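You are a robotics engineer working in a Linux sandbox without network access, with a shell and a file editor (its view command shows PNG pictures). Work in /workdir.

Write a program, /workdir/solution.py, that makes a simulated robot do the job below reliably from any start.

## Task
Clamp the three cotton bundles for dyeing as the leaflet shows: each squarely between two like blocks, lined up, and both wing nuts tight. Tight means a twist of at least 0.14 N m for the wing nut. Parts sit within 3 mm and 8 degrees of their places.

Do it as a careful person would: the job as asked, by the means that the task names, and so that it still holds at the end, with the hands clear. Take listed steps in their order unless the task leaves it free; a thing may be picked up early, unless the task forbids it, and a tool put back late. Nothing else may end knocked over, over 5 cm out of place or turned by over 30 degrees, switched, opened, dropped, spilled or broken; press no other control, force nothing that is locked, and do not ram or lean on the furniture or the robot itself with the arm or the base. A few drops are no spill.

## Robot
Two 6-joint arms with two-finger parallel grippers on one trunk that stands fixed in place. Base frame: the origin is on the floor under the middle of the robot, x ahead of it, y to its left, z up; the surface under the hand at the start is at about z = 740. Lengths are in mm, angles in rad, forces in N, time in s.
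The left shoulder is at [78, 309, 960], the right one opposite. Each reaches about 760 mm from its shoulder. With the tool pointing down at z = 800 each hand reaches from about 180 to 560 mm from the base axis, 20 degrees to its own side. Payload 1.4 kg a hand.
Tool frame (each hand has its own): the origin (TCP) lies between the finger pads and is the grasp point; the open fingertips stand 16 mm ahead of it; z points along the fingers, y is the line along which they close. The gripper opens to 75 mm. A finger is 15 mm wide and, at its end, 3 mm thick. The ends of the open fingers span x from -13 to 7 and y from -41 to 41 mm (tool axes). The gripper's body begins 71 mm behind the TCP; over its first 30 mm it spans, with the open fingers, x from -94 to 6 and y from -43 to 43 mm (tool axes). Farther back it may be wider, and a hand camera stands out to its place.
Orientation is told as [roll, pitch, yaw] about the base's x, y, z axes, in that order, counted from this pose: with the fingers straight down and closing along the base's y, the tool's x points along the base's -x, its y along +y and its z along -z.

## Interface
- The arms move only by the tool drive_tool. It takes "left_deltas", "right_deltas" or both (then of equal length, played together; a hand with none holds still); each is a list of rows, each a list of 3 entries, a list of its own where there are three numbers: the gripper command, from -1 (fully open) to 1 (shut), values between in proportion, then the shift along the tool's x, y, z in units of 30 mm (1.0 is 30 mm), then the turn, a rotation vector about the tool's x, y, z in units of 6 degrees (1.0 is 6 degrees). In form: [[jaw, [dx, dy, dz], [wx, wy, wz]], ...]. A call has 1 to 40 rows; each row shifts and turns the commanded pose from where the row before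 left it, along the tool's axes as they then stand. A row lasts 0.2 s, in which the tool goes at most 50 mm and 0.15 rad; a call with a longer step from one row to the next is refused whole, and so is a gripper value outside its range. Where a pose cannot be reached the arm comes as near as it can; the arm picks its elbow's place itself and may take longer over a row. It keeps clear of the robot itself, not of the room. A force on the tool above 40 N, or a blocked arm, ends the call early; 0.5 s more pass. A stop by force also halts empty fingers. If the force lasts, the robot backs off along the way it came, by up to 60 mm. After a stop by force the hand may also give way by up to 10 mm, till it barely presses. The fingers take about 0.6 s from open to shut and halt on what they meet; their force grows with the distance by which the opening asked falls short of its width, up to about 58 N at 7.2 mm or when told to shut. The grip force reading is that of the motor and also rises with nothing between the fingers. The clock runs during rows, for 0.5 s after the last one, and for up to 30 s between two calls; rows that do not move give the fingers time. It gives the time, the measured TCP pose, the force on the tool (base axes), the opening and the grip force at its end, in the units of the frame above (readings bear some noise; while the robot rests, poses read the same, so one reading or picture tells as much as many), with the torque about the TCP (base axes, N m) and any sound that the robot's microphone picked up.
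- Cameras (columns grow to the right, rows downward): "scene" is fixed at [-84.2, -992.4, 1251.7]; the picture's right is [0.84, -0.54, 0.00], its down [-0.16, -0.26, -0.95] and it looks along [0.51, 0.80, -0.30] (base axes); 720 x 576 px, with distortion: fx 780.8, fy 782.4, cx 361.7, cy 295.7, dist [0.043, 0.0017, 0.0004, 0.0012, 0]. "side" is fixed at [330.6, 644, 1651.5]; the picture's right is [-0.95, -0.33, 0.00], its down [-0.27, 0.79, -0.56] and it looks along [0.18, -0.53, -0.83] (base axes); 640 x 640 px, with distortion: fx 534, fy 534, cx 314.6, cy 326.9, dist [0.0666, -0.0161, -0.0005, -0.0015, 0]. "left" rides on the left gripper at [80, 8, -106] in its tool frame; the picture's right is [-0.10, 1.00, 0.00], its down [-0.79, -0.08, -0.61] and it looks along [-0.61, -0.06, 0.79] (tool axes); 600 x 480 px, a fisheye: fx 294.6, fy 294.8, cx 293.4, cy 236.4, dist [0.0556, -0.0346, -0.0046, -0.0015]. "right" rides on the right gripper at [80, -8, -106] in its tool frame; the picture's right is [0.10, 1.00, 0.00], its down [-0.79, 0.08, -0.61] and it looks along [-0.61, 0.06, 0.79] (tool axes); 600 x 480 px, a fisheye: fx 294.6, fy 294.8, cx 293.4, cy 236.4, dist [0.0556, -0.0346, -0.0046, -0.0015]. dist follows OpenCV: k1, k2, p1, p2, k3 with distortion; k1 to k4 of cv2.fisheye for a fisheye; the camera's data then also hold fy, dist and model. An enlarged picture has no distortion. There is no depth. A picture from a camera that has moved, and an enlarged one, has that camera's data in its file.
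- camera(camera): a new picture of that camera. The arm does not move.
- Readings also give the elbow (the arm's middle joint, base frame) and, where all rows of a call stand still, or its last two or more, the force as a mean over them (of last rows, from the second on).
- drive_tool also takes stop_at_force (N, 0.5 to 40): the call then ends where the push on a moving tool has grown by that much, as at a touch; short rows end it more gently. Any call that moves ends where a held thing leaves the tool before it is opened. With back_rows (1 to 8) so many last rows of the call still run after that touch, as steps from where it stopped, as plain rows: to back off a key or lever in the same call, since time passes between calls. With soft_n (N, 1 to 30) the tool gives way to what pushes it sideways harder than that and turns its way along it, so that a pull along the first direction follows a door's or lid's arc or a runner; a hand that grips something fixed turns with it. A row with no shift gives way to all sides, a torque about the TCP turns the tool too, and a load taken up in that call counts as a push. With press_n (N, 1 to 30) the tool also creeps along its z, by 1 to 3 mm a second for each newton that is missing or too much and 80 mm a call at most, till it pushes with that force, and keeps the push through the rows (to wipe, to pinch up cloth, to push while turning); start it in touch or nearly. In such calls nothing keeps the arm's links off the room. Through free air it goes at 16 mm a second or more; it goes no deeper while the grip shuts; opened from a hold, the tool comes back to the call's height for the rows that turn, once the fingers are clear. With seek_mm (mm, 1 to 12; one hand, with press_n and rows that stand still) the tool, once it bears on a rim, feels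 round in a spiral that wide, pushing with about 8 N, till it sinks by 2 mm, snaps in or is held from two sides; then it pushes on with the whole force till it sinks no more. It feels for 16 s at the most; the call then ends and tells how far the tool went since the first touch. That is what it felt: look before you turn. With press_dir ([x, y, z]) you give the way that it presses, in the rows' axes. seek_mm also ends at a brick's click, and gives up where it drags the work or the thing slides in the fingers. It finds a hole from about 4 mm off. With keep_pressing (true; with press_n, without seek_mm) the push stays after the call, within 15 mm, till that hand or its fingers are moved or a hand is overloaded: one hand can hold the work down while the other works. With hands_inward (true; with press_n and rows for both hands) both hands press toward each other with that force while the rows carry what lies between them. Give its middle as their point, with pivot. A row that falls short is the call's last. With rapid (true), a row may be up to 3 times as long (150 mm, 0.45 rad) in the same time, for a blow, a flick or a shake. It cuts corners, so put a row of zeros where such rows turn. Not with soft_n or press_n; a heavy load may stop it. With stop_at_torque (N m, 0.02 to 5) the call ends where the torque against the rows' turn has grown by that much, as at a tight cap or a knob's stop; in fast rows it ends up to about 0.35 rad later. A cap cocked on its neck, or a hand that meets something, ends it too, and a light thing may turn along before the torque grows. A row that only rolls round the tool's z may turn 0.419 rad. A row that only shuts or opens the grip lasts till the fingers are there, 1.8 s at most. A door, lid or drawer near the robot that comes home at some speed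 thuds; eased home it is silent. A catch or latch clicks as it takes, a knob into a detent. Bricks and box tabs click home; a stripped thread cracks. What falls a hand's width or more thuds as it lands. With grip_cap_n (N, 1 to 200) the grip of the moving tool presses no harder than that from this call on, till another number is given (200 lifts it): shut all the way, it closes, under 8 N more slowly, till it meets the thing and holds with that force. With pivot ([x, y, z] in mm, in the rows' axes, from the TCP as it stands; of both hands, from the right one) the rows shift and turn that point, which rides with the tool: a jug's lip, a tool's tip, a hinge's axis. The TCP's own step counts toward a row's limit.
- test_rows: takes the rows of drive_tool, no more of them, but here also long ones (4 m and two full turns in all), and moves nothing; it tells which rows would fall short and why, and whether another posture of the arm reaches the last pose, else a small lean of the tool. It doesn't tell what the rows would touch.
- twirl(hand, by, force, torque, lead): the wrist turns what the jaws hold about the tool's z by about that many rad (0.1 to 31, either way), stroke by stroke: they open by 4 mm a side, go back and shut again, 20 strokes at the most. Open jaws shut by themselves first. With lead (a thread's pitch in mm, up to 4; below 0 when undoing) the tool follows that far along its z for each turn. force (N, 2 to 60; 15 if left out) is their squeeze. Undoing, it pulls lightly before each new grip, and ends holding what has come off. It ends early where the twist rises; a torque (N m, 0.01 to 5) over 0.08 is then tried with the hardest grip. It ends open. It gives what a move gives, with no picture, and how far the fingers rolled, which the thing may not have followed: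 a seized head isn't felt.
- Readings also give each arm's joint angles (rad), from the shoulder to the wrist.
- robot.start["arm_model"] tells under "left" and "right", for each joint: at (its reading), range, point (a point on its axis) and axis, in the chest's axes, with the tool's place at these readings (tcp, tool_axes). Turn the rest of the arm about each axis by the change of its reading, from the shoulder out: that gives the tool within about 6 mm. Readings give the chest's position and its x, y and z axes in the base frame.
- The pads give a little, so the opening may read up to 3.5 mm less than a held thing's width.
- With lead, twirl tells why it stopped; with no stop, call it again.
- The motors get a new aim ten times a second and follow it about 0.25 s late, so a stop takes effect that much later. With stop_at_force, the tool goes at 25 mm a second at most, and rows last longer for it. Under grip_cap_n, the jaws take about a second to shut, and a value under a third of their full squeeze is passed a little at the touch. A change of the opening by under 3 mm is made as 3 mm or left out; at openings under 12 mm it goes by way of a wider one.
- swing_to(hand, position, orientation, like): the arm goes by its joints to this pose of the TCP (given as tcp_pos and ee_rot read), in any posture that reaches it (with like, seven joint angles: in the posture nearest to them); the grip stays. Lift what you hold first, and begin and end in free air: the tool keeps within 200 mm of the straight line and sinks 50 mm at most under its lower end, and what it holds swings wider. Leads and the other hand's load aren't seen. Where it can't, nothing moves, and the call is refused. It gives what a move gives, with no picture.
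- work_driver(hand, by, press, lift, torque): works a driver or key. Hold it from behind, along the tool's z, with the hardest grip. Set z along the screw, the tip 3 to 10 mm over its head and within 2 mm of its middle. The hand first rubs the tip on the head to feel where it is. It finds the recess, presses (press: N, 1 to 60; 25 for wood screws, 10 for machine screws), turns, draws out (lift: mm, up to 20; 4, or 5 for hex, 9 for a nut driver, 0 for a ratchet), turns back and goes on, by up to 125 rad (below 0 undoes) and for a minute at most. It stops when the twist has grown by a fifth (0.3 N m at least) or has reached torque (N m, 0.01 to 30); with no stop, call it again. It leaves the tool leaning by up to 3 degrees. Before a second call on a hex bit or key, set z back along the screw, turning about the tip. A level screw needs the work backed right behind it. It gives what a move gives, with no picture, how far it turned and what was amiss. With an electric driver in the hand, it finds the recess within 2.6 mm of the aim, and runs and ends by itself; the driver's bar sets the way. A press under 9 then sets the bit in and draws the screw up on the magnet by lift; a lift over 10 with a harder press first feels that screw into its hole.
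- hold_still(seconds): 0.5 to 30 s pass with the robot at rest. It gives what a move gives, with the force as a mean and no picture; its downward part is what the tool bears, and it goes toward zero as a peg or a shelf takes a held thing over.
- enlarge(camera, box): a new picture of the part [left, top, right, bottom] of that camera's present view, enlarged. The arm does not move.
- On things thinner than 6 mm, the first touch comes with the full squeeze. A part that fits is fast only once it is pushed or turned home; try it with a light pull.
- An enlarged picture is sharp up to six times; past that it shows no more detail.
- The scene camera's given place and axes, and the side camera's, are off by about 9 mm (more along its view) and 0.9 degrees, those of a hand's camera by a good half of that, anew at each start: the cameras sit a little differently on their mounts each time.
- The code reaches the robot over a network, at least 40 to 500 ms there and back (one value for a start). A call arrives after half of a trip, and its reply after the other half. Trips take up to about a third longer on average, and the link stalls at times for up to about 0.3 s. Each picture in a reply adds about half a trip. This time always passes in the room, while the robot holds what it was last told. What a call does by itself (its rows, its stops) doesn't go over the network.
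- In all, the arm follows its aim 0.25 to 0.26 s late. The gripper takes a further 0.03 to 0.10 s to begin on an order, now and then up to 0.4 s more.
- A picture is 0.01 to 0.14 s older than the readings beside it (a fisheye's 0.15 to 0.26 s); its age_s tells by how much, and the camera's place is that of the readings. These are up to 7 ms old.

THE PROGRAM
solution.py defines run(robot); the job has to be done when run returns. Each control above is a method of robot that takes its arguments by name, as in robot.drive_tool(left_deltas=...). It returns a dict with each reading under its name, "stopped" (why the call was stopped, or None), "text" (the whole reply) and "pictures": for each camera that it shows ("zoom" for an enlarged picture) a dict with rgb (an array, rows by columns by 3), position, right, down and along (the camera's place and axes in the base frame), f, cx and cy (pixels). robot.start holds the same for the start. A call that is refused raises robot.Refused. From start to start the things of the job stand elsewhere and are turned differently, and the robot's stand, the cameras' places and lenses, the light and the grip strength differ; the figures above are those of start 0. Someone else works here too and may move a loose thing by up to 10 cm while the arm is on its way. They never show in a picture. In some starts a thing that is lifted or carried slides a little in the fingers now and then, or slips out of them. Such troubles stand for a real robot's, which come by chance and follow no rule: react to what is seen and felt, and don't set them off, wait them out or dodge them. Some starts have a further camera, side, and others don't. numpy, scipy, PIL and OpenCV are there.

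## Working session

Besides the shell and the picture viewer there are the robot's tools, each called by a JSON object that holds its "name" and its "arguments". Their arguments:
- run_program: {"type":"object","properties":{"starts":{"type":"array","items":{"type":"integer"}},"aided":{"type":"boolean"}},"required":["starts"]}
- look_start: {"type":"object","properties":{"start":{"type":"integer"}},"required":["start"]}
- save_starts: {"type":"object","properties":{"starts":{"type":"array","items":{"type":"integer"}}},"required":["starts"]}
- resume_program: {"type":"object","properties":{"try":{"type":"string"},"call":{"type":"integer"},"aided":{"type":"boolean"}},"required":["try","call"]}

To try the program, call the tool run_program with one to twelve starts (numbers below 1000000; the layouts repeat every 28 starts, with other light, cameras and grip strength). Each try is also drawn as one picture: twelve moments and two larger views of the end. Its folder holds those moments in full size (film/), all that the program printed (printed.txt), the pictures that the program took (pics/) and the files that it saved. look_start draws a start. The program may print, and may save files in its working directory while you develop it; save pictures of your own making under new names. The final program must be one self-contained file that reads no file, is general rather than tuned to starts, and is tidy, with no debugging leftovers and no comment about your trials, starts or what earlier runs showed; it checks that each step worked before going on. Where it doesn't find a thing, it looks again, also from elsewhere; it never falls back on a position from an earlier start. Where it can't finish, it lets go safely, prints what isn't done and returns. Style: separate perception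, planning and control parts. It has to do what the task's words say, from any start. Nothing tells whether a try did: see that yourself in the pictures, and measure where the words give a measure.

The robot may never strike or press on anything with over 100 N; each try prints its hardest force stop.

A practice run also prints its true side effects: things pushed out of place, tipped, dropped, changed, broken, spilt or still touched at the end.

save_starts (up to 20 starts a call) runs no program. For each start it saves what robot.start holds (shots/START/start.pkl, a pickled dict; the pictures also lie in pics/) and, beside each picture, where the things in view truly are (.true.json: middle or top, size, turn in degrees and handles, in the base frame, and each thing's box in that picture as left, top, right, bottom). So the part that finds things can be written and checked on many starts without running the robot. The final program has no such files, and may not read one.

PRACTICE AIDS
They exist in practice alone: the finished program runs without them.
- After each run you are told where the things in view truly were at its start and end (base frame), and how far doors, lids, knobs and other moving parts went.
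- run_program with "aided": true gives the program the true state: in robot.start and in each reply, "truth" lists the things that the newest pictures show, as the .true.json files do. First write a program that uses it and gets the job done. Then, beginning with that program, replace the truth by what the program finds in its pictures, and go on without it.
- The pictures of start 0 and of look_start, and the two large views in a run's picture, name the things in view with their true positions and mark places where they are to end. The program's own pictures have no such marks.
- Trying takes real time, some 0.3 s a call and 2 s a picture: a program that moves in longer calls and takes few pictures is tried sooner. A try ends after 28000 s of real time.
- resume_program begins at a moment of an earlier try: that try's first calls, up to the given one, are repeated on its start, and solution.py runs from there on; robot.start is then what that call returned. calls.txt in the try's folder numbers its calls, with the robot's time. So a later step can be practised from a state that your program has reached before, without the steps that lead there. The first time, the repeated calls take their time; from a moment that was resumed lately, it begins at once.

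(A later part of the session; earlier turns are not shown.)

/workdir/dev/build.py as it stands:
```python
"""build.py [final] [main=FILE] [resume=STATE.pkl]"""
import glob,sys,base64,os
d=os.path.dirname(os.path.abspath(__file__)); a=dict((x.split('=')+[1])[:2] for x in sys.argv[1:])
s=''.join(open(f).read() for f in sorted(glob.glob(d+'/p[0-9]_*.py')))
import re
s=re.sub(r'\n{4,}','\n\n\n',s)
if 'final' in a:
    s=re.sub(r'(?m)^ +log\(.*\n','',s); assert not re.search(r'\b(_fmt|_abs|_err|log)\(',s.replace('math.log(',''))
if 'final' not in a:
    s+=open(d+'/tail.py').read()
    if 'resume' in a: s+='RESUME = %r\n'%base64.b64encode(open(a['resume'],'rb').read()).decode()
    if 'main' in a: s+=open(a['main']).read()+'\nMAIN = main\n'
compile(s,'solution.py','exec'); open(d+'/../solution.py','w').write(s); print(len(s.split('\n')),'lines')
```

```bash
cd /workdir/dev; ls; wc -l p*.py; grep -n "def base_move" -A75 p5_plan.py
```

```text
bias.py
bias2.py
build.py
cal.pkl
cal2.pkl
common.py
e1.py
e2.py
e3.py
e4.py
ed.py
end049.txt
end067.txt
fitview.py
g1.py
g10.py
g11.py
g12.py
g2.py
g3.py
g4.py
g5.py
g6.py
g7.py
g8.py
g9.py
kin.py
lg.sh
lib.py
m_bar.py
m_drag.py
m_drag2.py
m_drop.py
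m_dropbar.py
m_fill.py
m_gauge.py
m_lean.py
m_none.py
m_nut.py
m_nut2.py
m_nut3.py
m_nut4.py
m_nuts.py
m_obs.py
m_one.py
m_press.py
m_recheck.py
m_rest.py
m_slab.py
m_stack.py
m_tight.py
m_tilt.py
m_track.py
mont.py
obs.py
p0_geometry.py
p1_shapes.py
p2_vision.py
p3_arm.py
p4_scene.py
p5_plan.py
p6_control.py
p7_job.py
pics.py
probe_truth.py
rock.py
t_bars.py
t_barsize.py
t_cam.py
t_col.py
t_col2.py
t_cover.py
t_creep.py
t_draw.py
t_draw2.py
t_fallen.py
t_leaf.py
t_match.py
t_nut.py
t_obs.py
t_plan.py
t_replay.py
t_resid.py
t_sits.py
t_size.py
t_str.py
t_strip.py
t_stroke.py
t_tr2.py
t_trace.py
t_watch.py
tail.py
v0.py
verify.py
w1.txt
w2.txt
walk.py
   126 p0_geometry.py
   193 p1_shapes.py
   330 p2_vision.py
   261 p3_arm.py
   380 p4_scene.py
   417 p5_plan.py
   149 p6_control.py
   626 p7_job.py
     6 pics.py
    18 probe_truth.py
  2506 total
384:    def base_move(self):
385-        """Where to slide the base so that one arm reaches both studs: the path, and the parts in its way."""
386-        base, best = self.scene.base, (math.inf, None, [])
387-        steps = range(-200, 201, 20)
388-        goals = [level_pose(*base.position + (x, y, 0), yaw_of(base.pose) + yaw * DEG)
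389-                 for x in steps for y in steps for yaw in (0, -12, 12, -25, 25, -40, 40, -55, 55)]
390-        options = []
391-        for goal, stretch in zip(goals, np.min([self.stretch(arm, *goals) for arm in self.scene.arms], axis=0)):
392-            if stretch < -8:
393-                ends = apply(goal, [(x, 0, 0) for x in STUDS]) - apply(base.pose, [(x, 0, 0) for x in STUDS])
394-                twist = abs(wrap(yaw_of(goal) - yaw_of(base.pose)))
395-                options.append((np.linalg.norm(ends, axis=1).mean() + 100 * twist + 2 * max(0, stretch + 25), goal))
396-        for cost, goal in sorted(options, key=lambda option: option[0]):
397-            if cost > best[0]:
398-                break
399-            if min(self.scene.room_on_table(corner) for corner in apply(goal, BASE.solids[0].vertices)) < 15:
400-                continue
401-            path = [blend(base.pose, goal, share) for share in np.linspace(0, 1, 6)[1:]]
402-            gaps = {part: [BASE.solids[0].distance(apply(inverse(place) @ part.pose, part.shape.points)).min()
403-                           for place in path] for part in self.scene.on_table() if part is not base}
404-            in_way = [part for part in gaps if min(gaps[part]) < 10 or gaps[part][-1] < 22]
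405-            cost += sum(1000 if part.shape is BAR else 90 for part in in_way)
406-            best = min(best, (cost, path, in_way), key=lambda option: option[0])
407-        return best[1:]
408-
409-    def stud_grasp(self, path):
410-        """The easiest arm and grasp by which to slide the base along the path, or None."""
411-        base, moves = self.scene.base, []
412-        for arm, x, pitch, yaw in itertools.product(self.scene.arms, STUDS, PITCHES[:5], np.arange(0, 360, 20) * DEG):
413-            grasp = shift(x) @ turn(z=yaw) @ grasp_pose(STUD_GRIP, pitch)
414-            cost = sum(self.strain(arm, place @ grasp, 40, base) for place in (base.pose, path[-1]))
415-            travel = length((path[-1] @ grasp - base.pose @ grasp)[:3, 3])
416-            moves.append(Move(cost + abs(pitch) - travel / 30, arm, grasp, path[-1]))
417-        return easiest(moves)
```

```bash
cd /workdir; diff -r dev_bak_089 dev -x '*.pyc' -x '__pycache__' | head -250
```

```text
Only in dev: bias.py
Only in dev: bias2.py
Only in dev: build.py
Only in dev: cal.pkl
Only in dev: cal2.pkl
Only in dev: common.py
Only in dev: e1.py
Only in dev: e2.py
Only in dev: e3.py
Only in dev: e4.py
Only in dev: ed.py
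Only in dev: end049.txt
Only in dev: end067.txt
Only in dev: fitview.py
Only in dev: g1.py
Only in dev: g10.py
Only in dev: g11.py
Only in dev: g12.py
Only in dev: g2.py
Only in dev: g3.py
Only in dev: g4.py
Only in dev: g5.py
Only in dev: g6.py
Only in dev: g7.py
Only in dev: g8.py
Only in dev: g9.py
Only in dev: kin.py
Only in dev: lg.sh
Only in dev: lib.py
Only in dev: m_bar.py
Only in dev: m_drag.py
Only in dev: m_drag2.py
Only in dev: m_drop.py
Only in dev: m_dropbar.py
Only in dev: m_fill.py
Only in dev: m_gauge.py
Only in dev: m_lean.py
Only in dev: m_none.py
Only in dev: m_nut.py
Only in dev: m_nut2.py
Only in dev: m_nut3.py
Only in dev: m_nut4.py
Only in dev: m_nuts.py
Only in dev: m_obs.py
Only in dev: m_one.py
Only in dev: m_press.py
Only in dev: m_recheck.py
Only in dev: m_rest.py
Only in dev: m_slab.py
Only in dev: m_stack.py
Only in dev: m_tight.py
Only in dev: m_tilt.py
Only in dev: m_track.py
Only in dev: mont.py
Only in dev: obs.py
diff -r -x '*.pyc' -x __pycache__ dev_bak_089/p0_geometry.py dev/p0_geometry.py
22c22
< TABLE_Z = 740.0
---
> TABLE_Z, TABLE_THICKNESS = 740.0, 35.0
99a100,105
> 
> 
> def down_to(z, eye, rays):
>     """Where rays, given in the axes of the pose from which they start, come down to the height z."""
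>     rays = rays @ eye[:3, :3].T
>     return eye[:3, 3] + rays * ((z - eye[2, 3]) / np.minimum(rays[..., 2:], -1e-3))
diff -r -x '*.pyc' -x __pycache__ dev_bak_089/p2_vision.py dev/p2_vision.py
74,75c74
<         rays = self.rays(uv) @ self.pose[:3, :3].T
<         return self.pose[:3, 3] + rays * ((z - self.pose[2, 3]) / np.minimum(rays[..., 2:], -1e-3))
---
>         return down_to(z, self.pose, self.rays(uv))
diff -r -x '*.pyc' -x __pycache__ dev_bak_089/p4_scene.py dev/p4_scene.py
7a8
> MOST_CAMERA_TILT = 12 * DEG              # from its reckoned pose; a fit that needs more is a false one
20a22
>         self.table_sights = []           # arm, its reading, and its camera's rays to the rim of the top in view
31a34,38
>     def has_double(self, part):
>         """Whether a like part is known to stand in the same place, so that one thing has been taken for two."""
>         return any(other.shape is part.shape and length(other.position - part.position) < 10
>                    for other in self.standing(part))
> 
139c146,147
<         if fit.support < (0.6 if part.shape in (BASE, NUT) else 0.75) or fit.shown < (0.4 if laden else 0.7):
---
>         if fit.support < (0.6 if part.shape in (BASE, NUT) else 0.75) or fit.shown < (0.4 if laden else 0.7) \
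>                 or tilt_of(view.pose @ fit.place) > MOST_CAMERA_TILT:
228c236,240
<     def _note_table(self, view):
---
>     def _table_top(self, view):
>         """Points of the table's top that the view shows.
> 
>         A finger that mirrors the table has its colour too, and so has its front, below which the colour ends.
>         """
233,236c245,258
<         ground = view.on_level(np.argwhere(large)[::7, ::-1], TABLE_Z)
<         ground = ground[np.linalg.norm(ground - view.pose[:3, 3], axis=1) < 410, :2].astype(np.float32)
<         if len(ground):
<             self.table_outline = cv2.convexHull(np.vstack([self.table_outline, ground]))[:, 0]
---
>         ground = view.on_level(np.argwhere(large)[::11, ::-1], TABLE_Z)
>         points, below = (apply(inverse(view.pose), ground - (0, 0, depth)) for depth in (0, TABLE_THICKNESS))
>         columns, rows = np.clip(view.pixels(below), 0, view.size - 1).astype(int).T
>         return ground[view.shows(points) & (np.linalg.norm(points, axis=1) < 410) & large[rows, columns]]
> 
>     def _note_table(self, view):
>         """Draw the table's outline anew from this view and the earlier ones, by what is now known of the arms."""
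>         top = self._table_top(view)
>         if len(top):
>             corners = top[cv2.convexHull(top[:, :2].astype(np.float32), returnPoints=False)[:, 0]]
>             self.table_sights.append((view.arm, view.arm.read, apply(inverse(view.pose), corners)))
>             ground = np.vstack([down_to(TABLE_Z, arm.true_pose(read) @ arm.camera_in_tool().value, rays)
>                                 for arm, read, rays in self.table_sights])
>             self.table_outline = cv2.convexHull(ground[:, :2].astype(np.float32))[:, 0]
diff -r -x '*.pyc' -x __pycache__ dev_bak_089/p7_job.py dev/p7_job.py
113c113
<         if not seen:
---
>         if not seen or self.scene.has_double(part):
Only in dev: pics.py
Only in dev: probe_truth.py
Only in dev: rock.py
Only in dev: t_bars.py
Only in dev: t_barsize.py
Only in dev: t_cam.py
Only in dev: t_col.py
Only in dev: t_col2.py
Only in dev: t_cover.py
Only in dev: t_creep.py
Only in dev: t_draw.py
Only in dev: t_draw2.py
Only in dev: t_fallen.py
Only in dev: t_leaf.py
Only in dev: t_match.py
Only in dev: t_nut.py
Only in dev: t_obs.py
Only in dev: t_plan.py
Only in dev: t_replay.py
Only in dev: t_resid.py
Only in dev: t_sits.py
Only in dev: t_size.py
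Only in dev: t_str.py
Only in dev: t_strip.py
Only in dev: t_stroke.py
Only in dev: t_tr2.py
Only in dev: t_trace.py
Only in dev: t_watch.py
Only in dev: tail.py
Only in dev: v0.py
Only in dev: verify.py
Only in dev: w1.txt
Only in dev: w2.txt
Only in dev: walk.py
```

```bash
cd /workdir/dev; sed -i 's/for corner in apply(goal, BASE.solids\[0\].vertices)) < 15:/for corner in apply(goal, BASE.solids[0].vertices)) < 8:/' p5_plan.py; python build.py final; cd ..; wc -l solution.py; awk 'length>120' solution.py | wc -l; sed -n 1,330p solution.py
```

```text
2473 lines
2472 solution.py
0
"""Clamp three cotton bundles between like resist blocks, as the dye clamp's leaflet shows.

The file has five parts: geometry, shapes of the parts, perception, planning and control,
and the job itself.  Lengths are in mm, angles in rad; a pose is a 4 x 4 matrix.
"""
import contextlib
import functools
import itertools
import math
from dataclasses import dataclass, field

import cv2
import numpy as np
from scipy.ndimage import gaussian_filter1d
from scipy.spatial import ConvexHull
from scipy.spatial.transform import Rotation

# ======================================================================================
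# Geometry
# ======================================================================================

TABLE_Z, TABLE_THICKNESS = 740.0, 35.0
DEG = math.pi / 180
FINGERS_DOWN = np.diag([-1.0, 1.0, -1.0])


def rotation(vector):
    return cv2.Rodrigues(np.asarray(vector, float))[0]


def rotation_vector(matrix):
    return Rotation.from_matrix(matrix).as_rotvec()


def pose(rot=None, position=(0, 0, 0)):
    out = np.eye(4)
    if rot is not None:
        out[:3, :3] = rot
    out[:3, 3] = position
    return out


def shift(x=0.0, y=0.0, z=0.0):
    return pose(None, (x, y, z))


def turn(x=0.0, y=0.0, z=0.0):
    return pose(rotation((x, y, z)))


def level_pose(x, y, z, yaw):
    return pose(rotation((0, 0, yaw)), (x, y, z))


def tool_pose(position, yaw, pitch=0.0):
    """The tool heading along yaw, its fingers raised forward from straight down by pitch."""
    return pose(rotation((0, 0, yaw)) @ rotation((0, -pitch, 0)) @ FINGERS_DOWN, position)


def inverse(t):
    return pose(t[:3, :3].T, -t[:3, :3].T @ t[:3, 3])


def apply(t, points):
    return np.asarray(points, float) @ t[:3, :3].T + t[:3, 3]


def twist_pose(twist):
    return pose(rotation(twist[3:]), twist[:3])


def twist_between(a, b):
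    """The shift and turn, in a's axes, that lead from pose a to pose b."""
    step = inverse(a) @ b
    return np.r_[step[:3, 3], rotation_vector(step[:3, :3])]


def adjoint(t):
    """The matrix that takes a twist in the axes of pose t to the axes in which t is given."""
    out = np.zeros((6, 6))
    out[:3, :3] = out[3:, 3:] = t[:3, :3]
    out[:3, 3:] = np.cross(t[:3, 3], t[:3, :3].T).T
    return out


def blend(a, b, share):
    return a @ twist_pose(twist_between(a, b) * share)


def yaw_of(t):
    return math.atan2(t[1, 0], t[0, 0])


def tilt_of(t):
    return math.acos(min(1.0, abs(t[2, 2])))


def flat_on_table(t):
    return level_pose(*t[:2, 3], TABLE_Z, yaw_of(t))


def down_to(z, eye, rays):
    """Where rays, given in the axes of the pose from which they start, come down to the height z."""
    rays = rays @ eye[:3, :3].T
    return eye[:3, 3] + rays * ((z - eye[2, 3]) / np.minimum(rays[..., 2:], -1e-3))


def wrap(angle, period=2 * math.pi):
    return (angle + period / 2) % period - period / 2


def heading(yaw):
    return np.array([math.cos(yaw), math.sin(yaw), 0.0])


def length(vector):
    return float(np.linalg.norm(vector))


def nearest(points, others):
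    return float(np.linalg.norm(points[:, None] - others, axis=2).min())


def unit(vectors):
    return vectors / (np.linalg.norm(vectors, axis=-1, keepdims=True) + 1e-12)


# ======================================================================================
# Shapes
# ======================================================================================

class Solid:
    """A convex body with sample points along its edges; a bevel takes so much off the sharp ones."""

    def __init__(self, vertices, spacing=2.5, bevel=0.0):
        self.vertices = np.asarray(vertices, float)
        hull = ConvexHull(self.vertices)
        self.planes = np.unique(hull.equations.round(5), axis=0)
        points, tangents, normals = [], [], []
        for face, (corners, neighbours) in enumerate(zip(hull.simplices, hull.neighbors)):
            for k, other in enumerate(neighbours):
                pair = hull.equations[[face, other], :3]
                if other < face or pair[0] @ pair[1] > 0.99999:
                    continue
                a, b = self.vertices[np.delete(corners, k)]
                count = max(1, round(length(b - a) / spacing))
                points += [a + (b - a) * (i + 0.5) / count for i in range(count)]
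                tangents += [unit(b - a)] * count
                normals += [pair] * count
        self.points, self.tangents, self.normals = map(np.array, (points, tangents, normals))
        self.sharp = (self.normals[:, 0] * self.normals[:, 1]).sum(1) < 0.75
        self.points -= bevel * unit(self.normals.sum(1)) * self.sharp[:, None]

    def keep_edges(self, kept):
        self.points, self.tangents, self.normals, self.sharp = (
            rows[kept] for rows in (self.points, self.tangents, self.normals, self.sharp))

    def distance(self, points):
        """About how far the points lie outside; negative inside."""
        return (points @ self.planes[:, :3].T + self.planes[:, 3]).max(-1)

    def hides(self, eye, points, margin):
        """Which of the lines of sight from the eye to the points pass through the body."""
        at_eye = self.planes[:, :3] @ eye + self.planes[:, 3] - margin
        slope = (points - eye) @ self.planes[:, :3].T
        cross = -at_eye / np.where(np.abs(slope) < 1e-9, 1e-9, slope)
        enter = np.where(slope < 0, cross, 0).max(1)
        leave = np.where(slope >= 0, cross, 1).min(1)
        return enter < np.minimum(leave, 1)


def polygon(corners, radius, centre=(0, 0), phase=0.0):
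    angles = phase + np.arange(corners) * 2 * math.pi / corners
    return np.c_[np.cos(angles), np.sin(angles)] * radius + centre


def circle(radius, centre=(0, 0), corners=32):
    return polygon(corners, radius * (1 + 4 / corners ** 2), centre)


def rectangle(x, y, centre=(0, 0)):
    return np.array([(x, y), (-x, y), (-x, -y), (x, -y)]) / 2 + centre


def triangle(side, centre=(0, 0)):
    return polygon(3, side / math.sqrt(3), centre, math.pi / 2)


def loft(lower, bottom, upper, top, spacing=2.5, bevel=0.0):
    return Solid([(*corner, bottom) for corner in lower] + [(*corner, top) for corner in upper], spacing, bevel)


def prism(outline, bottom, top, spacing=2.5, bevel=0.0):
    return loft(outline, bottom, outline, top, spacing, bevel)


def rim(outline, z, spacing=2.5):
    """Rows of point and tangent along the rim of a recess in an upper face."""
    solid = prism(outline, z - 5, z, spacing)
    return np.c_[solid.points, solid.tangents][solid.points[:, 2] > z - 1e-6]


@dataclass(eq=False)
class Shape:
    """A kind of thing.  A part's origin is the middle of its underside."""
    name: str
    solids: list
    symmetry: float = 2 * math.pi        # the least turn about z that leaves it alike
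    rims: list = field(default_factory=list)
    rods: list = field(default_factory=list)        # upright steel: x, y, bottom, top, radius
    coloured: int = 1                    # so many of the solids have the thing's own colour
    outline_only: bool = False           # the edges between its own faces cannot be made out

    def __post_init__(self):
        self.bodies = self.solids + [prism(circle(r, (x, y), 8), bottom, top) for x, y, bottom, top, r in self.rods]
        self.corners = np.vstack([body.vertices for body in self.bodies])
        self.points = np.vstack([body.points for body in self.bodies])
        self.height = float(self.corners[:, 2].max())
        self.radius = float(np.linalg.norm(self.corners[:, :2], axis=1).max())

    def edges(self, eye):
        """Rows for the edges seen from the eye: point, tangent, way out of the outline, rod's radius."""
        rows = [np.c_[points, np.zeros((len(points), 4))] for points in self.rims]
        for index, solid in enumerate(self.solids):
            facing = np.einsum('nk,nfk->nf', unit(eye - solid.points), solid.normals)
            outline = (facing > 0).sum(1) == 1
            outward = solid.normals.sum(1) * outline[:, None] * (index < self.coloured)
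            seen = outline | (solid.sharp & (facing.min(1) > 0.08) & (not self.outline_only))
            rows.append(np.c_[solid.points, solid.tangents, outward, np.zeros(len(seen))][seen])
        rows = np.vstack(rows)
        if len(self.bodies) > 1:
            rows = rows[~self.hides(eye, rows[:, :3])]
        rods = [(x, y, z, 0, 0, 1, 0, 0, 0, r) for x, y, bottom, top, r in self.rods
                for z in np.arange(bottom + 5, top - 3, 2.0)]
        return np.vstack([rows, np.reshape(rods, (-1, 10))])

    def likenesses(self):
        """Turns about z that leave the shape alike; eighteen for a round one."""
        step = max(self.symmetry, math.pi / 9)
        return [turn(z=k * step) for k in range(round(2 * math.pi / step))]

    def turned_like(self, place, wanted):
        """The shape at this place, under the pose that is turned most nearly like the wanted one."""
        angle = yaw_of(inverse(place) @ wanted)
        return place @ turn(z=angle - wrap(angle, self.symmetry))

    def hides(self, eye, points, margin=-0.2):
        return np.any([body.hides(eye, points, margin) for body in self.bodies], axis=0)

    def distance(self, points):
        return np.min([body.distance(points) for body in self.bodies], axis=0)


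BOARD_TOP, POCKET_FLOOR, STUD_TOP = 16.0, 12.0, 87.5
STUDS = (-130.0, 130.0)
POCKETS = {'round': (-76.0, 0.0), 'square': (0.0, 0.0), 'triangle': (76.0, -4.0)}
WING = [(4.8, 1.15), (12.55, 4.8), (18.0, 11.6), (18.0, 14.6), (14.95, 19.35), (10.05, 18.6), (4.8, 7.85)]
BAR_TOP, HUB_TOP, THREAD_PITCH = 76.0, 10.0, 1.0


def stud_end(x):
    """What stands out of the bar."""
    shank = prism(circle(2.85, (x, 0), 20), BAR_TOP, STUD_TOP - 1.8, 1.2)
    shank.keep_edges(np.abs(shank.tangents[:, 2]) > 0.5)
    tip = loft(circle(2.85, (x, 0), 20), STUD_TOP - 1.8, circle(1.95, (x, 0), 20), STUD_TOP)
    tip.keep_edges(tip.points[:, 2] > STUD_TOP - 1.5)
    return [shank, tip]


BASE = Shape(
    'base',
    [prism(rectangle(300, 72), 1, BOARD_TOP, 4)] + stud_end(STUDS[0]) + stud_end(STUDS[1]),
    rims=[rim(circle(19.6, POCKETS['round']), BOARD_TOP),
          rim(rectangle(34.4, 34.4, POCKETS['square']), BOARD_TOP, 3),
          rim(triangle(45.6, POCKETS['triangle']), BOARD_TOP, 3)],
    rods=[(x, 0, BOARD_TOP, BAR_TOP, 2.9) for x in STUDS])
BLOCKS = [Shape('round', [prism(circle(18.85, corners=48), 0, 16, bevel=0.3)], DEG),
          Shape('square', [prism(rectangle(33.6, 33.6), 0, 16, bevel=0.4)], math.pi / 2),
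          Shape('triangle', [prism(triangle(43.3), 0, 16, bevel=0.5)], 2 * math.pi / 3)]
BUNDLE = Shape('bundle', [prism(rectangle(52, 52), 0, 20, bevel=0.5)], math.pi / 2, outline_only=True)
BAR = Shape('bar', [prism(rectangle(300, 40), 0, 12, 3, bevel=0.45)], math.pi,
            [rim(circle(3.7, (x, 0), 20), 12) for x in STUDS])
NUT = Shape(
    'nut',
    [loft(circle(9.5), 1.4, circle(8.85), 2.05, 1.8),
     loft(circle(6.4, corners=24), 2.1, circle(5.88, corners=24), HUB_TOP, 1.6)]
    + [Solid([(side * x, y, z) for x, z in WING for y in (-1.55, 1.55)], 1.6) for side in (-1, 1)],
    math.pi, [rim(circle(3.32), HUB_TOP)], coloured=0)

# Cuts through a finger in the tool's frame: z, back x, front x, thickness.
FINGER = [(16.0, -6.5, 6.5, 2.5), (-12.8, -31.8, 7.8, 6.3), (-51.0, -65.0, 9.0, 21.3)]
FINGER_ROOT = [(-12.8, -38.0, 7.8, 6.3), (-42.0, -96.0, 9.0, 20.0), (-70.0, -96.0, 9.0, 26.0)]
WIDEST_OPENING = 75
PALM = Shape('palm', [prism(rectangle(107, 130, (-42.5, 0)), -102, -58, 12)])
WRIST_AND_CAMERA = [prism(rectangle(90, 80, (-44, 0)), -200, -102, 20),
                    prism(rectangle(30, 46, (86, 0)), -127, -94, 10)]


def finger_solids(opening, cuts, spacing):
    return [Solid([(x, side * (opening / 2 + y), z) for z, back, front, thickness in pair
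                   for x in (back, front) for y in (0, thickness)], spacing)
            for side in (-1, 1) for pair in zip(cuts, cuts[1:])]


@functools.lru_cache(maxsize=None)
def finger_shape(opening):
    """Both fingers as the hand's camera sees them, in the tool's frame."""
    solids = finger_solids(opening, FINGER, 2.5)
    for solid in solids:
        solid.keep_edges(np.abs(solid.points[:, 2] - FINGER[1][0]) > 0.1)
    return Shape('finger', solids, coloured=len(solids), outline_only=True)


@functools.lru_cache(maxsize=None)
def gripper_shape(opening):
    """The room that the whole hand takes, in the tool's frame."""
    fingers = finger_solids(opening, FINGER[:2], 7) + finger_solids(opening, FINGER_ROOT, 14)
    return Shape('gripper', fingers + PALM.solids + WRIST_AND_CAMERA)

# ======================================================================================
# Perception: fitting shapes to pictures
# ======================================================================================

def ramp(value, low, high):
    return np.clip((value - low) / (high - low), 0, 1)


def colour_share(rgb, name):
    """How much each pixel looks like the named kind of part, or like the table (0 to 1)."""
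    r, g, b = np.moveaxis(rgb, -1, 0)
```

```bash
cd /workdir; sed -n 330,720p solution.py
```

```text
    r, g, b = np.moveaxis(rgb, -1, 0)
    top = rgb.max(-1) + 8
    if name == 'table':
        return ramp((np.minimum(g, b) - r) / top, 0.08, 0.20) * ramp((b - g) / top, 0.36, 0.24)
    if name == 'round':
        return ramp((r - g) / top, 0.15, 0.45) * ramp((g - b) / (np.abs(r - b) + 8), 0.22, 0.12)
    if name == 'square':
        return ramp((np.minimum(r, g) - b) / top, 0.28, 0.42) * ramp((r - g) / top, 0.32, 0.22)
    if name == 'triangle':
        return ramp((b - np.maximum(r, g)) / top, 0.16, 0.34)
    if name == 'bundle':
        return ramp((top - 8 - rgb.min(-1)) / top, 0.25, 0.13) * ramp(top, 70, 110)
    if name == 'bar':
        return ramp((r - g) / top, 0.03, 0.18) * ramp((g - b) / (np.abs(r - b) + 4), 0.03, 0.13)
    if name == 'finger':
        return ramp(top, 75, 45)
    if name == 'base':
        return ramp((r - g) / top, -0.14, -0.04) * ramp(top, 50, 80)
    return 1 - colour_share(rgb, 'table')


def sample(image, uv):
    uv = np.ascontiguousarray(uv, np.float32)
    return cv2.remap(image, uv[..., 0], uv[..., 1], cv2.INTER_LINEAR, borderMode=cv2.BORDER_REPLICATE)


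class View:
    """A picture with its lens.  Whatever stands in `screens` hides the things behind it."""

    def __init__(self, picture):
        self.rgb = np.asarray(picture['rgb'], np.float32)
        self.focal = np.array([picture['f'], picture.get('fy', picture['f'])])
        self.centre = np.array([picture['cx'], picture['cy']])
        self.fisheye = picture['dist'] if picture.get('model') == 'fisheye' else None
        self.size = np.array(self.rgb.shape[1::-1])
        axes = np.column_stack([picture['right'], picture['down'], picture['along']])
        self.pose = pose(Rotation.from_matrix(axes).as_matrix(), picture['position'])
        self.screens = []                # (shape, pose in the camera's frame, margin)
        self.depth_error = 0.0           # of a distance told from a thing's size, as a share of it
        self._shares = {}

    def _fisheye_radius(self, angle):
        return angle * np.polyval([*self.fisheye[::-1], 1.0], angle * angle)

    def pixels(self, points):
        """Pixels of points given in the camera's frame."""
        if self.fisheye is None:
            return points[..., :2] / np.maximum(points[..., 2:], 1e-3) * self.focal + self.centre
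        radius = np.hypot(points[..., 0], points[..., 1]) + 1e-9
        angle = np.minimum(np.arctan2(radius, points[..., 2]), 1.25)
        return points[..., :2] * (self._fisheye_radius(angle) / radius)[..., None] * self.focal + self.centre

    def rays(self, uv):
        flat = (np.asarray(uv, float) - self.centre) / self.focal
        if self.fisheye is None:
            return unit(np.concatenate([flat, np.ones_like(flat[..., :1])], -1))
        angles = np.linspace(0, 1.25, 200)
        angle = np.interp(np.linalg.norm(flat, axis=-1), self._fisheye_radius(angles), angles)
        return np.concatenate([unit(flat) * np.sin(angle)[..., None], np.cos(angle)[..., None]], -1)

    def on_level(self, uv, z):
        """Where in the room the pixels' lines of sight come down to the height z."""
        return down_to(z, self.pose, self.rays(uv))

    def scale(self, point):
        """Pixels to a millimetre at a point in the camera's frame."""
        return self.focal[0] / length(point)

    def shows(self, points, border=4):
        """Which of the points in the camera's frame lie in the picture and are not hidden."""
        uv = self.pixels(points)
        seen = ((uv >= border) & (uv < self.size - border)).all(1) & (unit(points)[:, 2] > 0.5)
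        for shape, place, margin in self.screens:
            back = inverse(place)
            seen &= ~shape.hides(back[:3, 3], apply(back, points), margin)
        return seen

    def share(self, name):
        if name not in self._shares:
            self._shares[name] = colour_share(cv2.GaussianBlur(self.rgb, (0, 0), 0.8), name)
        return self._shares[name]


@dataclass
class Edges:
    """The edge points of a shape that a view shows; normals point outward on the outline."""
    points: np.ndarray
    uv: np.ndarray
    normals: np.ndarray
    outline: np.ndarray
    half_widths: np.ndarray              # in pixels, where a point is the middle of a rod
    shown: float                         # their share of all the edges that face the camera


def project_edges(view, shape, place):
    rows = shape.edges(inverse(place)[:3, 3])
    seen = view.shows(apply(place, rows[:, :3]))
    points, tangents, outward, radii = np.split(rows[seen], (3, 6, 9), axis=1)
    in_camera = apply(place, points)
    uv = view.pixels(in_camera)
    along = unit(view.pixels(apply(place, points + 0.1 * tangents)) - uv)
    normals = along[:, ::-1] * (1, -1)
    side = ((view.pixels(apply(place, points + 0.1 * outward)) - uv) * normals).sum(1)
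    normals[side < 0] *= -1
    sideways = unit(np.cross(in_camera, tangents @ place[:3, :3].T))
    half_widths = np.abs(((view.pixels(in_camera + radii * sideways) - uv) * normals).sum(1))
    return Edges(points, uv, normals, outward.any(1), half_widths, float(seen.mean()))


def colour_slope(view, uv, normals, offsets):
    """The colour along each normal at evenly spaced offsets, and its rate of change."""
    line = uv[:, None] + normals[:, None] * offsets[:, None]
    along = (normals[:, ::-1] * (1, -1))[:, None]
    profile = sum(sample(view.rgb, line + k * along) for k in (-1.2, 0, 1.2)) / 3
    step = offsets[1] - offsets[0]
    return profile, gaussian_filter1d(profile, 0.8 / step, axis=1, order=1) / step


def edge_strength(view, uv, normals, offsets):
    profile, slope = colour_slope(view, uv, normals, offsets)
    return np.linalg.norm(slope, axis=2) * np.sqrt(150 / (profile.max(2) + 25))


def rod_strength(view, uv, normals, half_widths, offsets):
    """How well a grey strip of the given width on a coloured ground fits at each offset."""
    def colour_at(across):
        line = uv[:, None] + normals[:, None] * (offsets + across[:, None])[..., None]
        along = (normals[:, ::-1] * (1, -1))[:, None]
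        rgb = sum(sample(view.rgb, line + k * along) for k in (-1.5, 0, 1.5)) / 3
        return (rgb - rgb.mean(2, keepdims=True)) / (rgb.mean(2, keepdims=True) + 60)

    gap = 0.8 + 0.15 * half_widths
    steps = []
    for side in (-1, 1):
        inner, outer = (np.linalg.norm(colour_at(side * (0.93 * half_widths + k * gap)), axis=2) for k in (-1, 1))
        steps.append(np.maximum(outer - inner, 0))
    return gaussian_filter1d(150 * np.sqrt(steps[0] * steps[1]), 1.5, axis=1)


def find_edges(view, shape, edges, reach):
    """The offset along its normal to the picture's edge for each edge point, and its weight."""
    offsets = np.arange(-reach - 2, reach + 2.01, 0.5)
    strength = edge_strength(view, edges.uv, edges.normals, offsets)
    rods = edges.half_widths > 0
    if rods.any():
        strength[rods] = rod_strength(view, edges.uv[rods], edges.normals[rods], edges.half_widths[rods], offsets)
    peaks = (strength >= np.roll(strength, 1, 1)) & (strength > np.roll(strength, -1, 1))
    peaks &= np.abs(offsets) <= reach
    merit = np.minimum(strength, 12 + 0.25 * strength) * peaks
    if edges.outline.any():
        line = edges.uv[:, None] + edges.normals[:, None] * offsets[:, None]
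        inner, outer = (sample(view.share(shape.name), line + k * edges.normals[:, None]) for k in (-2.5, 2.5))
        merit *= np.where(edges.outline[:, None], 0.3 + np.clip(inner - outer, -0.25, 0.7), 1)
    best = np.argmax(merit * np.exp(-(offsets / reach) ** 2), axis=1).clip(1, len(offsets) - 2)
    rows = np.arange(len(best))
    a, b, c = (strength[rows, best + k] for k in (-1, 0, 1))
    fine = np.clip(0.5 * (a - c) / np.minimum(a - 2 * b + c, -1e-6), -1, 1)
    return offsets[best] + 0.5 * fine, ramp(merit[rows, best], 1.5, 8)


@dataclass
class Fit:
    """A shape's pose in a camera's frame, and what the picture says of a small twist from there."""
    place: np.ndarray
    support: float                       # the share of its edge points that lie on an edge
    shown: float
    information: np.ndarray
    pull: np.ndarray                     # the information times the twist that the picture asks for

    def blur(self, covariance):
        """Allow for a further error of the fit."""
        damping = np.linalg.inv(np.eye(6) + self.information @ covariance)
        self.information, self.pull = damping @ self.information, damping @ self.pull


def edge_jacobian(view, edges, place):
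    """The edge points' pixels, and how they move with a twist and with a swelling of the outline."""
    uv = view.pixels(apply(place, edges.points))
    slopes = np.stack([((view.pixels(apply(place, edges.points + 0.05 * axis)) - uv) * edges.normals).sum(1)
                       for axis in np.eye(3)], 1) / 0.05
    return uv, np.c_[slopes, np.cross(edges.points, slopes), edges.outline]


def shared_error(view, edges, place, grain):
    """The covariance of the error that blur and glare give to a fit, however many points it has."""
    middle = edges.points.mean(0)
    sight = middle - inverse(place)[:3, 3]
    angle = 2.5 * grain / np.ptp(edges.uv, axis=0).max()
    covariance = np.diag([(0.7 * grain / view.scale(sight)) ** 2] * 3 + [angle ** 2] * 3)
    covariance[:3, :3] += np.outer(sight, sight) * (angle ** 2 + view.depth_error ** 2)
    return adjoint(shift(*middle)) @ covariance @ adjoint(shift(*middle)).T


def refine(view, shape, place, anchor, doubt, reach):
    """Fit the shape's edges to the picture's; `doubt` is the covariance about `anchor`, in its axes."""
    prior = np.linalg.inv(doubt)
    for reach in [*np.geomspace(reach, 2.5, 2 + int(2.5 * math.log(reach / 2.5))), 2.0]:
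        edges = project_edges(view, shape, place)
        if len(edges.uv) < 12:
            return Fit(place, 0.0, edges.shown, np.zeros((6, 6)), np.zeros(6))
        grain = 0.3 + 0.08 * view.scale(apply(place, edges.points).mean(0))
        offsets, weights = find_edges(view, shape, edges, reach)
        targets = edges.uv + offsets[:, None] * edges.normals
        swelling = 0.0
        for scale in (0.6 * reach, 0.35 * reach, 0.3 * reach):
            uv, jacobian = edge_jacobian(view, edges, place)
            misses = ((targets - uv) * edges.normals).sum(1)
            trust = weights / (1 + ((misses - swelling * edges.outline) / max(scale, grain)) ** 2)
            weighted = jacobian * trust[:, None] / (4 * grain ** 2)
            full, pull = weighted.T @ jacobian, weighted.T @ misses
            stiffness = full[6, 6] + 1 / grain ** 2
            information = full[:6, :6] - np.outer(full[6, :6], full[6, :6]) / stiffness
            reduced = pull[:6] - full[6, :6] * pull[6] / stiffness
            step = np.linalg.solve(information + prior, reduced + prior @ twist_between(place, anchor))
            swelling = (pull[6] - full[6, :6] @ step) / stiffness
            place = place @ twist_pose(step)
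    close = np.exp(-((misses - swelling * edges.outline) / (0.5 + 2 * grain)) ** 2)
    fit = Fit(place, float(np.mean(weights * close)), edges.shown, information, reduced - information @ step)
    fit.blur(shared_error(view, edges, place, grain))
    return fit


def slide_to_match(view, shape, place, reach):
    """Slide the shape across the picture by up to `reach` pixels; gives the best score and pose."""
    edges = project_edges(view, shape, place)
    if len(edges.uv) < 12:
        return -1.0, place
    some = np.flatnonzero(edges.half_widths == 0)[::max(1, len(edges.uv) // 110)]
    uv, normals, outline = edges.uv[some], edges.normals[some], edges.outline[some]
    step = max(1.0, reach / 20)
    grid = np.arange(-reach, reach + 0.01, step)
    slides = np.stack(np.meshgrid(grid, grid), -1).reshape(-1, 2)
    at = uv[:, None] + slides
    gap = (1.0 + step) * normals[:, None]
    across = np.linalg.norm(sample(view.rgb, at + gap) - sample(view.rgb, at - gap), axis=2)
    gap = gap[..., ::-1] * (1, -1)
    along = np.linalg.norm(sample(view.rgb, at + gap) - sample(view.rgb, at - gap), axis=2)
    score = ramp(across - along, 4, 40).mean(0)
    if outline.any():
        at, gap = at[outline], (2.0 + step) * normals[outline, None]
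        share = view.share(shape.name)
        score += (sample(share, at - gap) - sample(share, at + gap)).mean(0)
    score *= 1 - 0.1 * (slides ** 2).sum(1) / reach ** 2
    best = int(np.argmax(score))
    middle = uv.mean(0)
    before, after = view.rays([middle, middle + slides[best]])
    distance = length(apply(place, edges.points).mean(0))
    return float(score[best]), shift(*(after - before) * distance) @ place


def match(view, shape, expected, doubt):
    """The best fit of the shape about its expected pose in the camera's frame."""
    scale = view.scale(expected[:3, 3])
    slide = np.clip(3.5 * scale * math.sqrt(np.linalg.eigvalsh(doubt[:3, :3])[-1]), 5, 130)
    yaw_range = min(2.5 * math.sqrt(doubt[5, 5]), shape.symmetry / 2)
    count = int(yaw_range / max(5 / (scale * shape.radius), 0.05 if shape.radius > 60 else 0.2) + 0.5)
    slid = [slide_to_match(view, shape, expected @ turn(z=yaw), slide)
            for yaw in np.linspace(-yaw_range, yaw_range, 2 * count + 3)[1:-1]]
    turning = math.sqrt(np.trace(doubt[3:5, 3:5]) + min(doubt[5, 5], 0.05 ** 2))
    reach = np.clip(scale * shape.radius * 2 * turning + slide / 15, 4, 20)
    starts = [place for _, place in sorted(slid, key=lambda s: -s[0])[:3]]
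    fits = [refine(view, shape, start, expected, 4 * doubt, reach) for start in starts]
    if max(fit.support for fit in fits) < 0.85:
        # With a long reach, two edges that lie side by side may both be drawn to the stronger one.
        fits += [refine(view, shape, start, expected, 4 * doubt, 3.0) for start in (starts[0], expected)]
    return max(fits, key=lambda fit: fit.support)


def colour_match(view, shape, place):
    """How far the shape's upper face, or else all that lies inside its outline, has the shape's colour."""
    points = shape.solids[0].points
    middle, matches = points.mean(0), []
    for inside in (points[points[:, 2] > points[:, 2].max() - 0.1] * (0.8, 0.8, 1), middle + 0.8 * (points - middle)):
        inside = apply(place, inside)
        inside = inside[view.shows(inside)]
        if shape.coloured and len(inside):
            matches.append(float(sample(view.share(shape.name), view.pixels(inside)[None]).mean()))
    return max(matches, default=1.0)


def patches(view, shape):
    """Poses in the room for the patches that have the shape's colour and size and lie on the table."""
    mask = (view.share(shape.name) > 0.5).astype(np.uint8)
    if shape is NUT:
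        # Steel has no colour of its own, so the yellow rule that is printed on the table is cut out.
        mask[cv2.dilate(view.share('square'), np.ones((7, 7))) > 0.4] = 0
        mask = cv2.morphologyEx(mask, cv2.MORPH_CLOSE, np.ones((3, 3)))
    else:
        mask = cv2.morphologyEx(mask, cv2.MORPH_OPEN, np.ones((7, 7) if shape is BASE else (3, 3)))
    long, short = np.sort(np.ptp(shape.corners[:, :2], axis=0))[::-1]
    least = 0.4 if shape is NUT else 0.75
    count, labels, stats, _ = cv2.connectedComponentsWithStats(mask)
    for label in np.flatnonzero(stats[1:, cv2.CC_STAT_AREA] >= 25) + 1:
        patch = (labels == label).astype(np.uint8)
        around = cv2.dilate(patch, np.ones((11, 11))) > cv2.dilate(patch, np.ones((5, 5)))
        ground = view.on_level(np.argwhere(patch)[:, ::-1], TABLE_Z + 12)
        middle, sides, angle = cv2.minAreaRect(ground[:, :2].astype(np.float32))
        if (view.share('table')[around].mean() > 0.45
                and least * long < max(sides) < 1.2 * long + 35 and least * short < min(sides) < 1.2 * short + 35):
            yield level_pose(*middle, TABLE_Z, angle * DEG + (math.pi / 2 if sides[1] > sides[0] else 0))


def best_cover(view, shape, z=TABLE_Z):
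    """How well and at what pose of this height the shape covers its own colour, which may run on into other things."""
    def plane(xs, ys, z):
        return np.stack(np.meshgrid(xs, ys, z), -1)[:, :, 0]

    ground = plane(np.arange(150, 760, 5), np.arange(-760, 760, 5), z + 12)
    points = apply(inverse(view.pose), ground)
    contrast = sample(view.share(shape.name) - view.share('table'), view.pixels(points))
    contrast *= view.shows(points.reshape(-1, 3)).reshape(contrast.shape)
    steps = math.ceil(shape.radius / 5) + 4
    near, options = 5 * np.arange(-steps, steps + 1), []
    for yaw in np.arange(0, min(shape.symmetry, math.pi), 10 / shape.radius):
        distance = shape.solids[0].distance(apply(turn(z=-yaw), plane(near, near, 6)))
        inside, about = distance < 0, np.abs(distance - 13) < 7
        scores = cv2.filter2D(contrast, -1, inside / inside.sum() - about / about.sum(), borderType=cv2.BORDER_CONSTANT)
        options.append((scores.max(), level_pose(*ground.reshape(-1, 3)[scores.argmax(), :2], z, yaw)))
    return max(options, key=lambda option: option[0])


# ======================================================================================
# Perception: one estimate of the arms' errors and the parts' places
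# ======================================================================================

UNKNOWNS = 132


class Estimate:
    """A Kalman filter over everything that the pictures tell about."""

    def __init__(self):
        self.covariance = np.zeros((UNKNOWNS, UNKNOWNS))
        self.unknowns = []

    def doubt(self, uncertain):
        return uncertain.slope @ self.covariance @ uncertain.slope.T + np.diag(np.square([0.1] * 3 + [0.001] * 3))

    def weigh(self, uncertain, fit):
        """The correction of all unknowns that a fit of this pose asks for, its gain, and its surprise."""
        doubt = self.doubt(uncertain)
        axes = np.kron(np.eye(2), uncertain.value[:3, :3].T @ fit.place[:3, :3])
        information = axes @ fit.information @ axes.T
        damping = np.linalg.inv(np.eye(6) + information @ doubt)
        force = damping @ (information @ twist_between(uncertain.value, fit.place) + axes @ fit.pull)
        spread = self.covariance @ uncertain.slope.T
        return spread @ force, spread @ damping @ information @ spread.T, math.sqrt(abs(force @ doubt @ force))

    def absorb(self, uncertain, fit):
        correction, gain, _ = self.weigh(uncertain, fit)
        self.covariance -= (gain + gain.T) / 2
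        for unknown in self.unknowns:
            unknown.correct(correction[unknown.rows])


class Uncertain:
    """A pose, and how a small twist of it depends on the estimate's unknowns."""

    def __init__(self, value, rows=slice(0, 0), slope=0.0):
        self.value = value
        self.slope = np.zeros((6, UNKNOWNS))
        self.slope[:, rows] = slope

    def __matmul__(self, other):
        slope = adjoint(inverse(other.value)) @ self.slope + other.slope
        return Uncertain(self.value @ other.value, slice(None), slope)

    def inverse(self):
        return Uncertain(inverse(self.value), slice(None), -adjoint(self.value) @ self.slope)


class Unknown:
    """A pose or a list of numbers in the estimate; a spread is a list of standard deviations."""

    def __init__(self, estimate, value, spread):
        first = estimate.unknowns[-1].rows.stop if estimate.unknowns else 0
        self.rows = slice(first, first + len(spread))
        self.covariance = estimate.covariance
        self.value = value
        self.loosen(spread)
        estimate.unknowns.append(self)

    def loosen(self, spread, kept=1.0):
        self.covariance[self.rows] *= kept
        self.covariance[:, self.rows] *= kept
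        self.covariance[self.rows, self.rows] += np.diag(np.square(spread))

    def reset(self, value, spread):
        self.value = value
        self.loosen(spread, kept=0.0)
```

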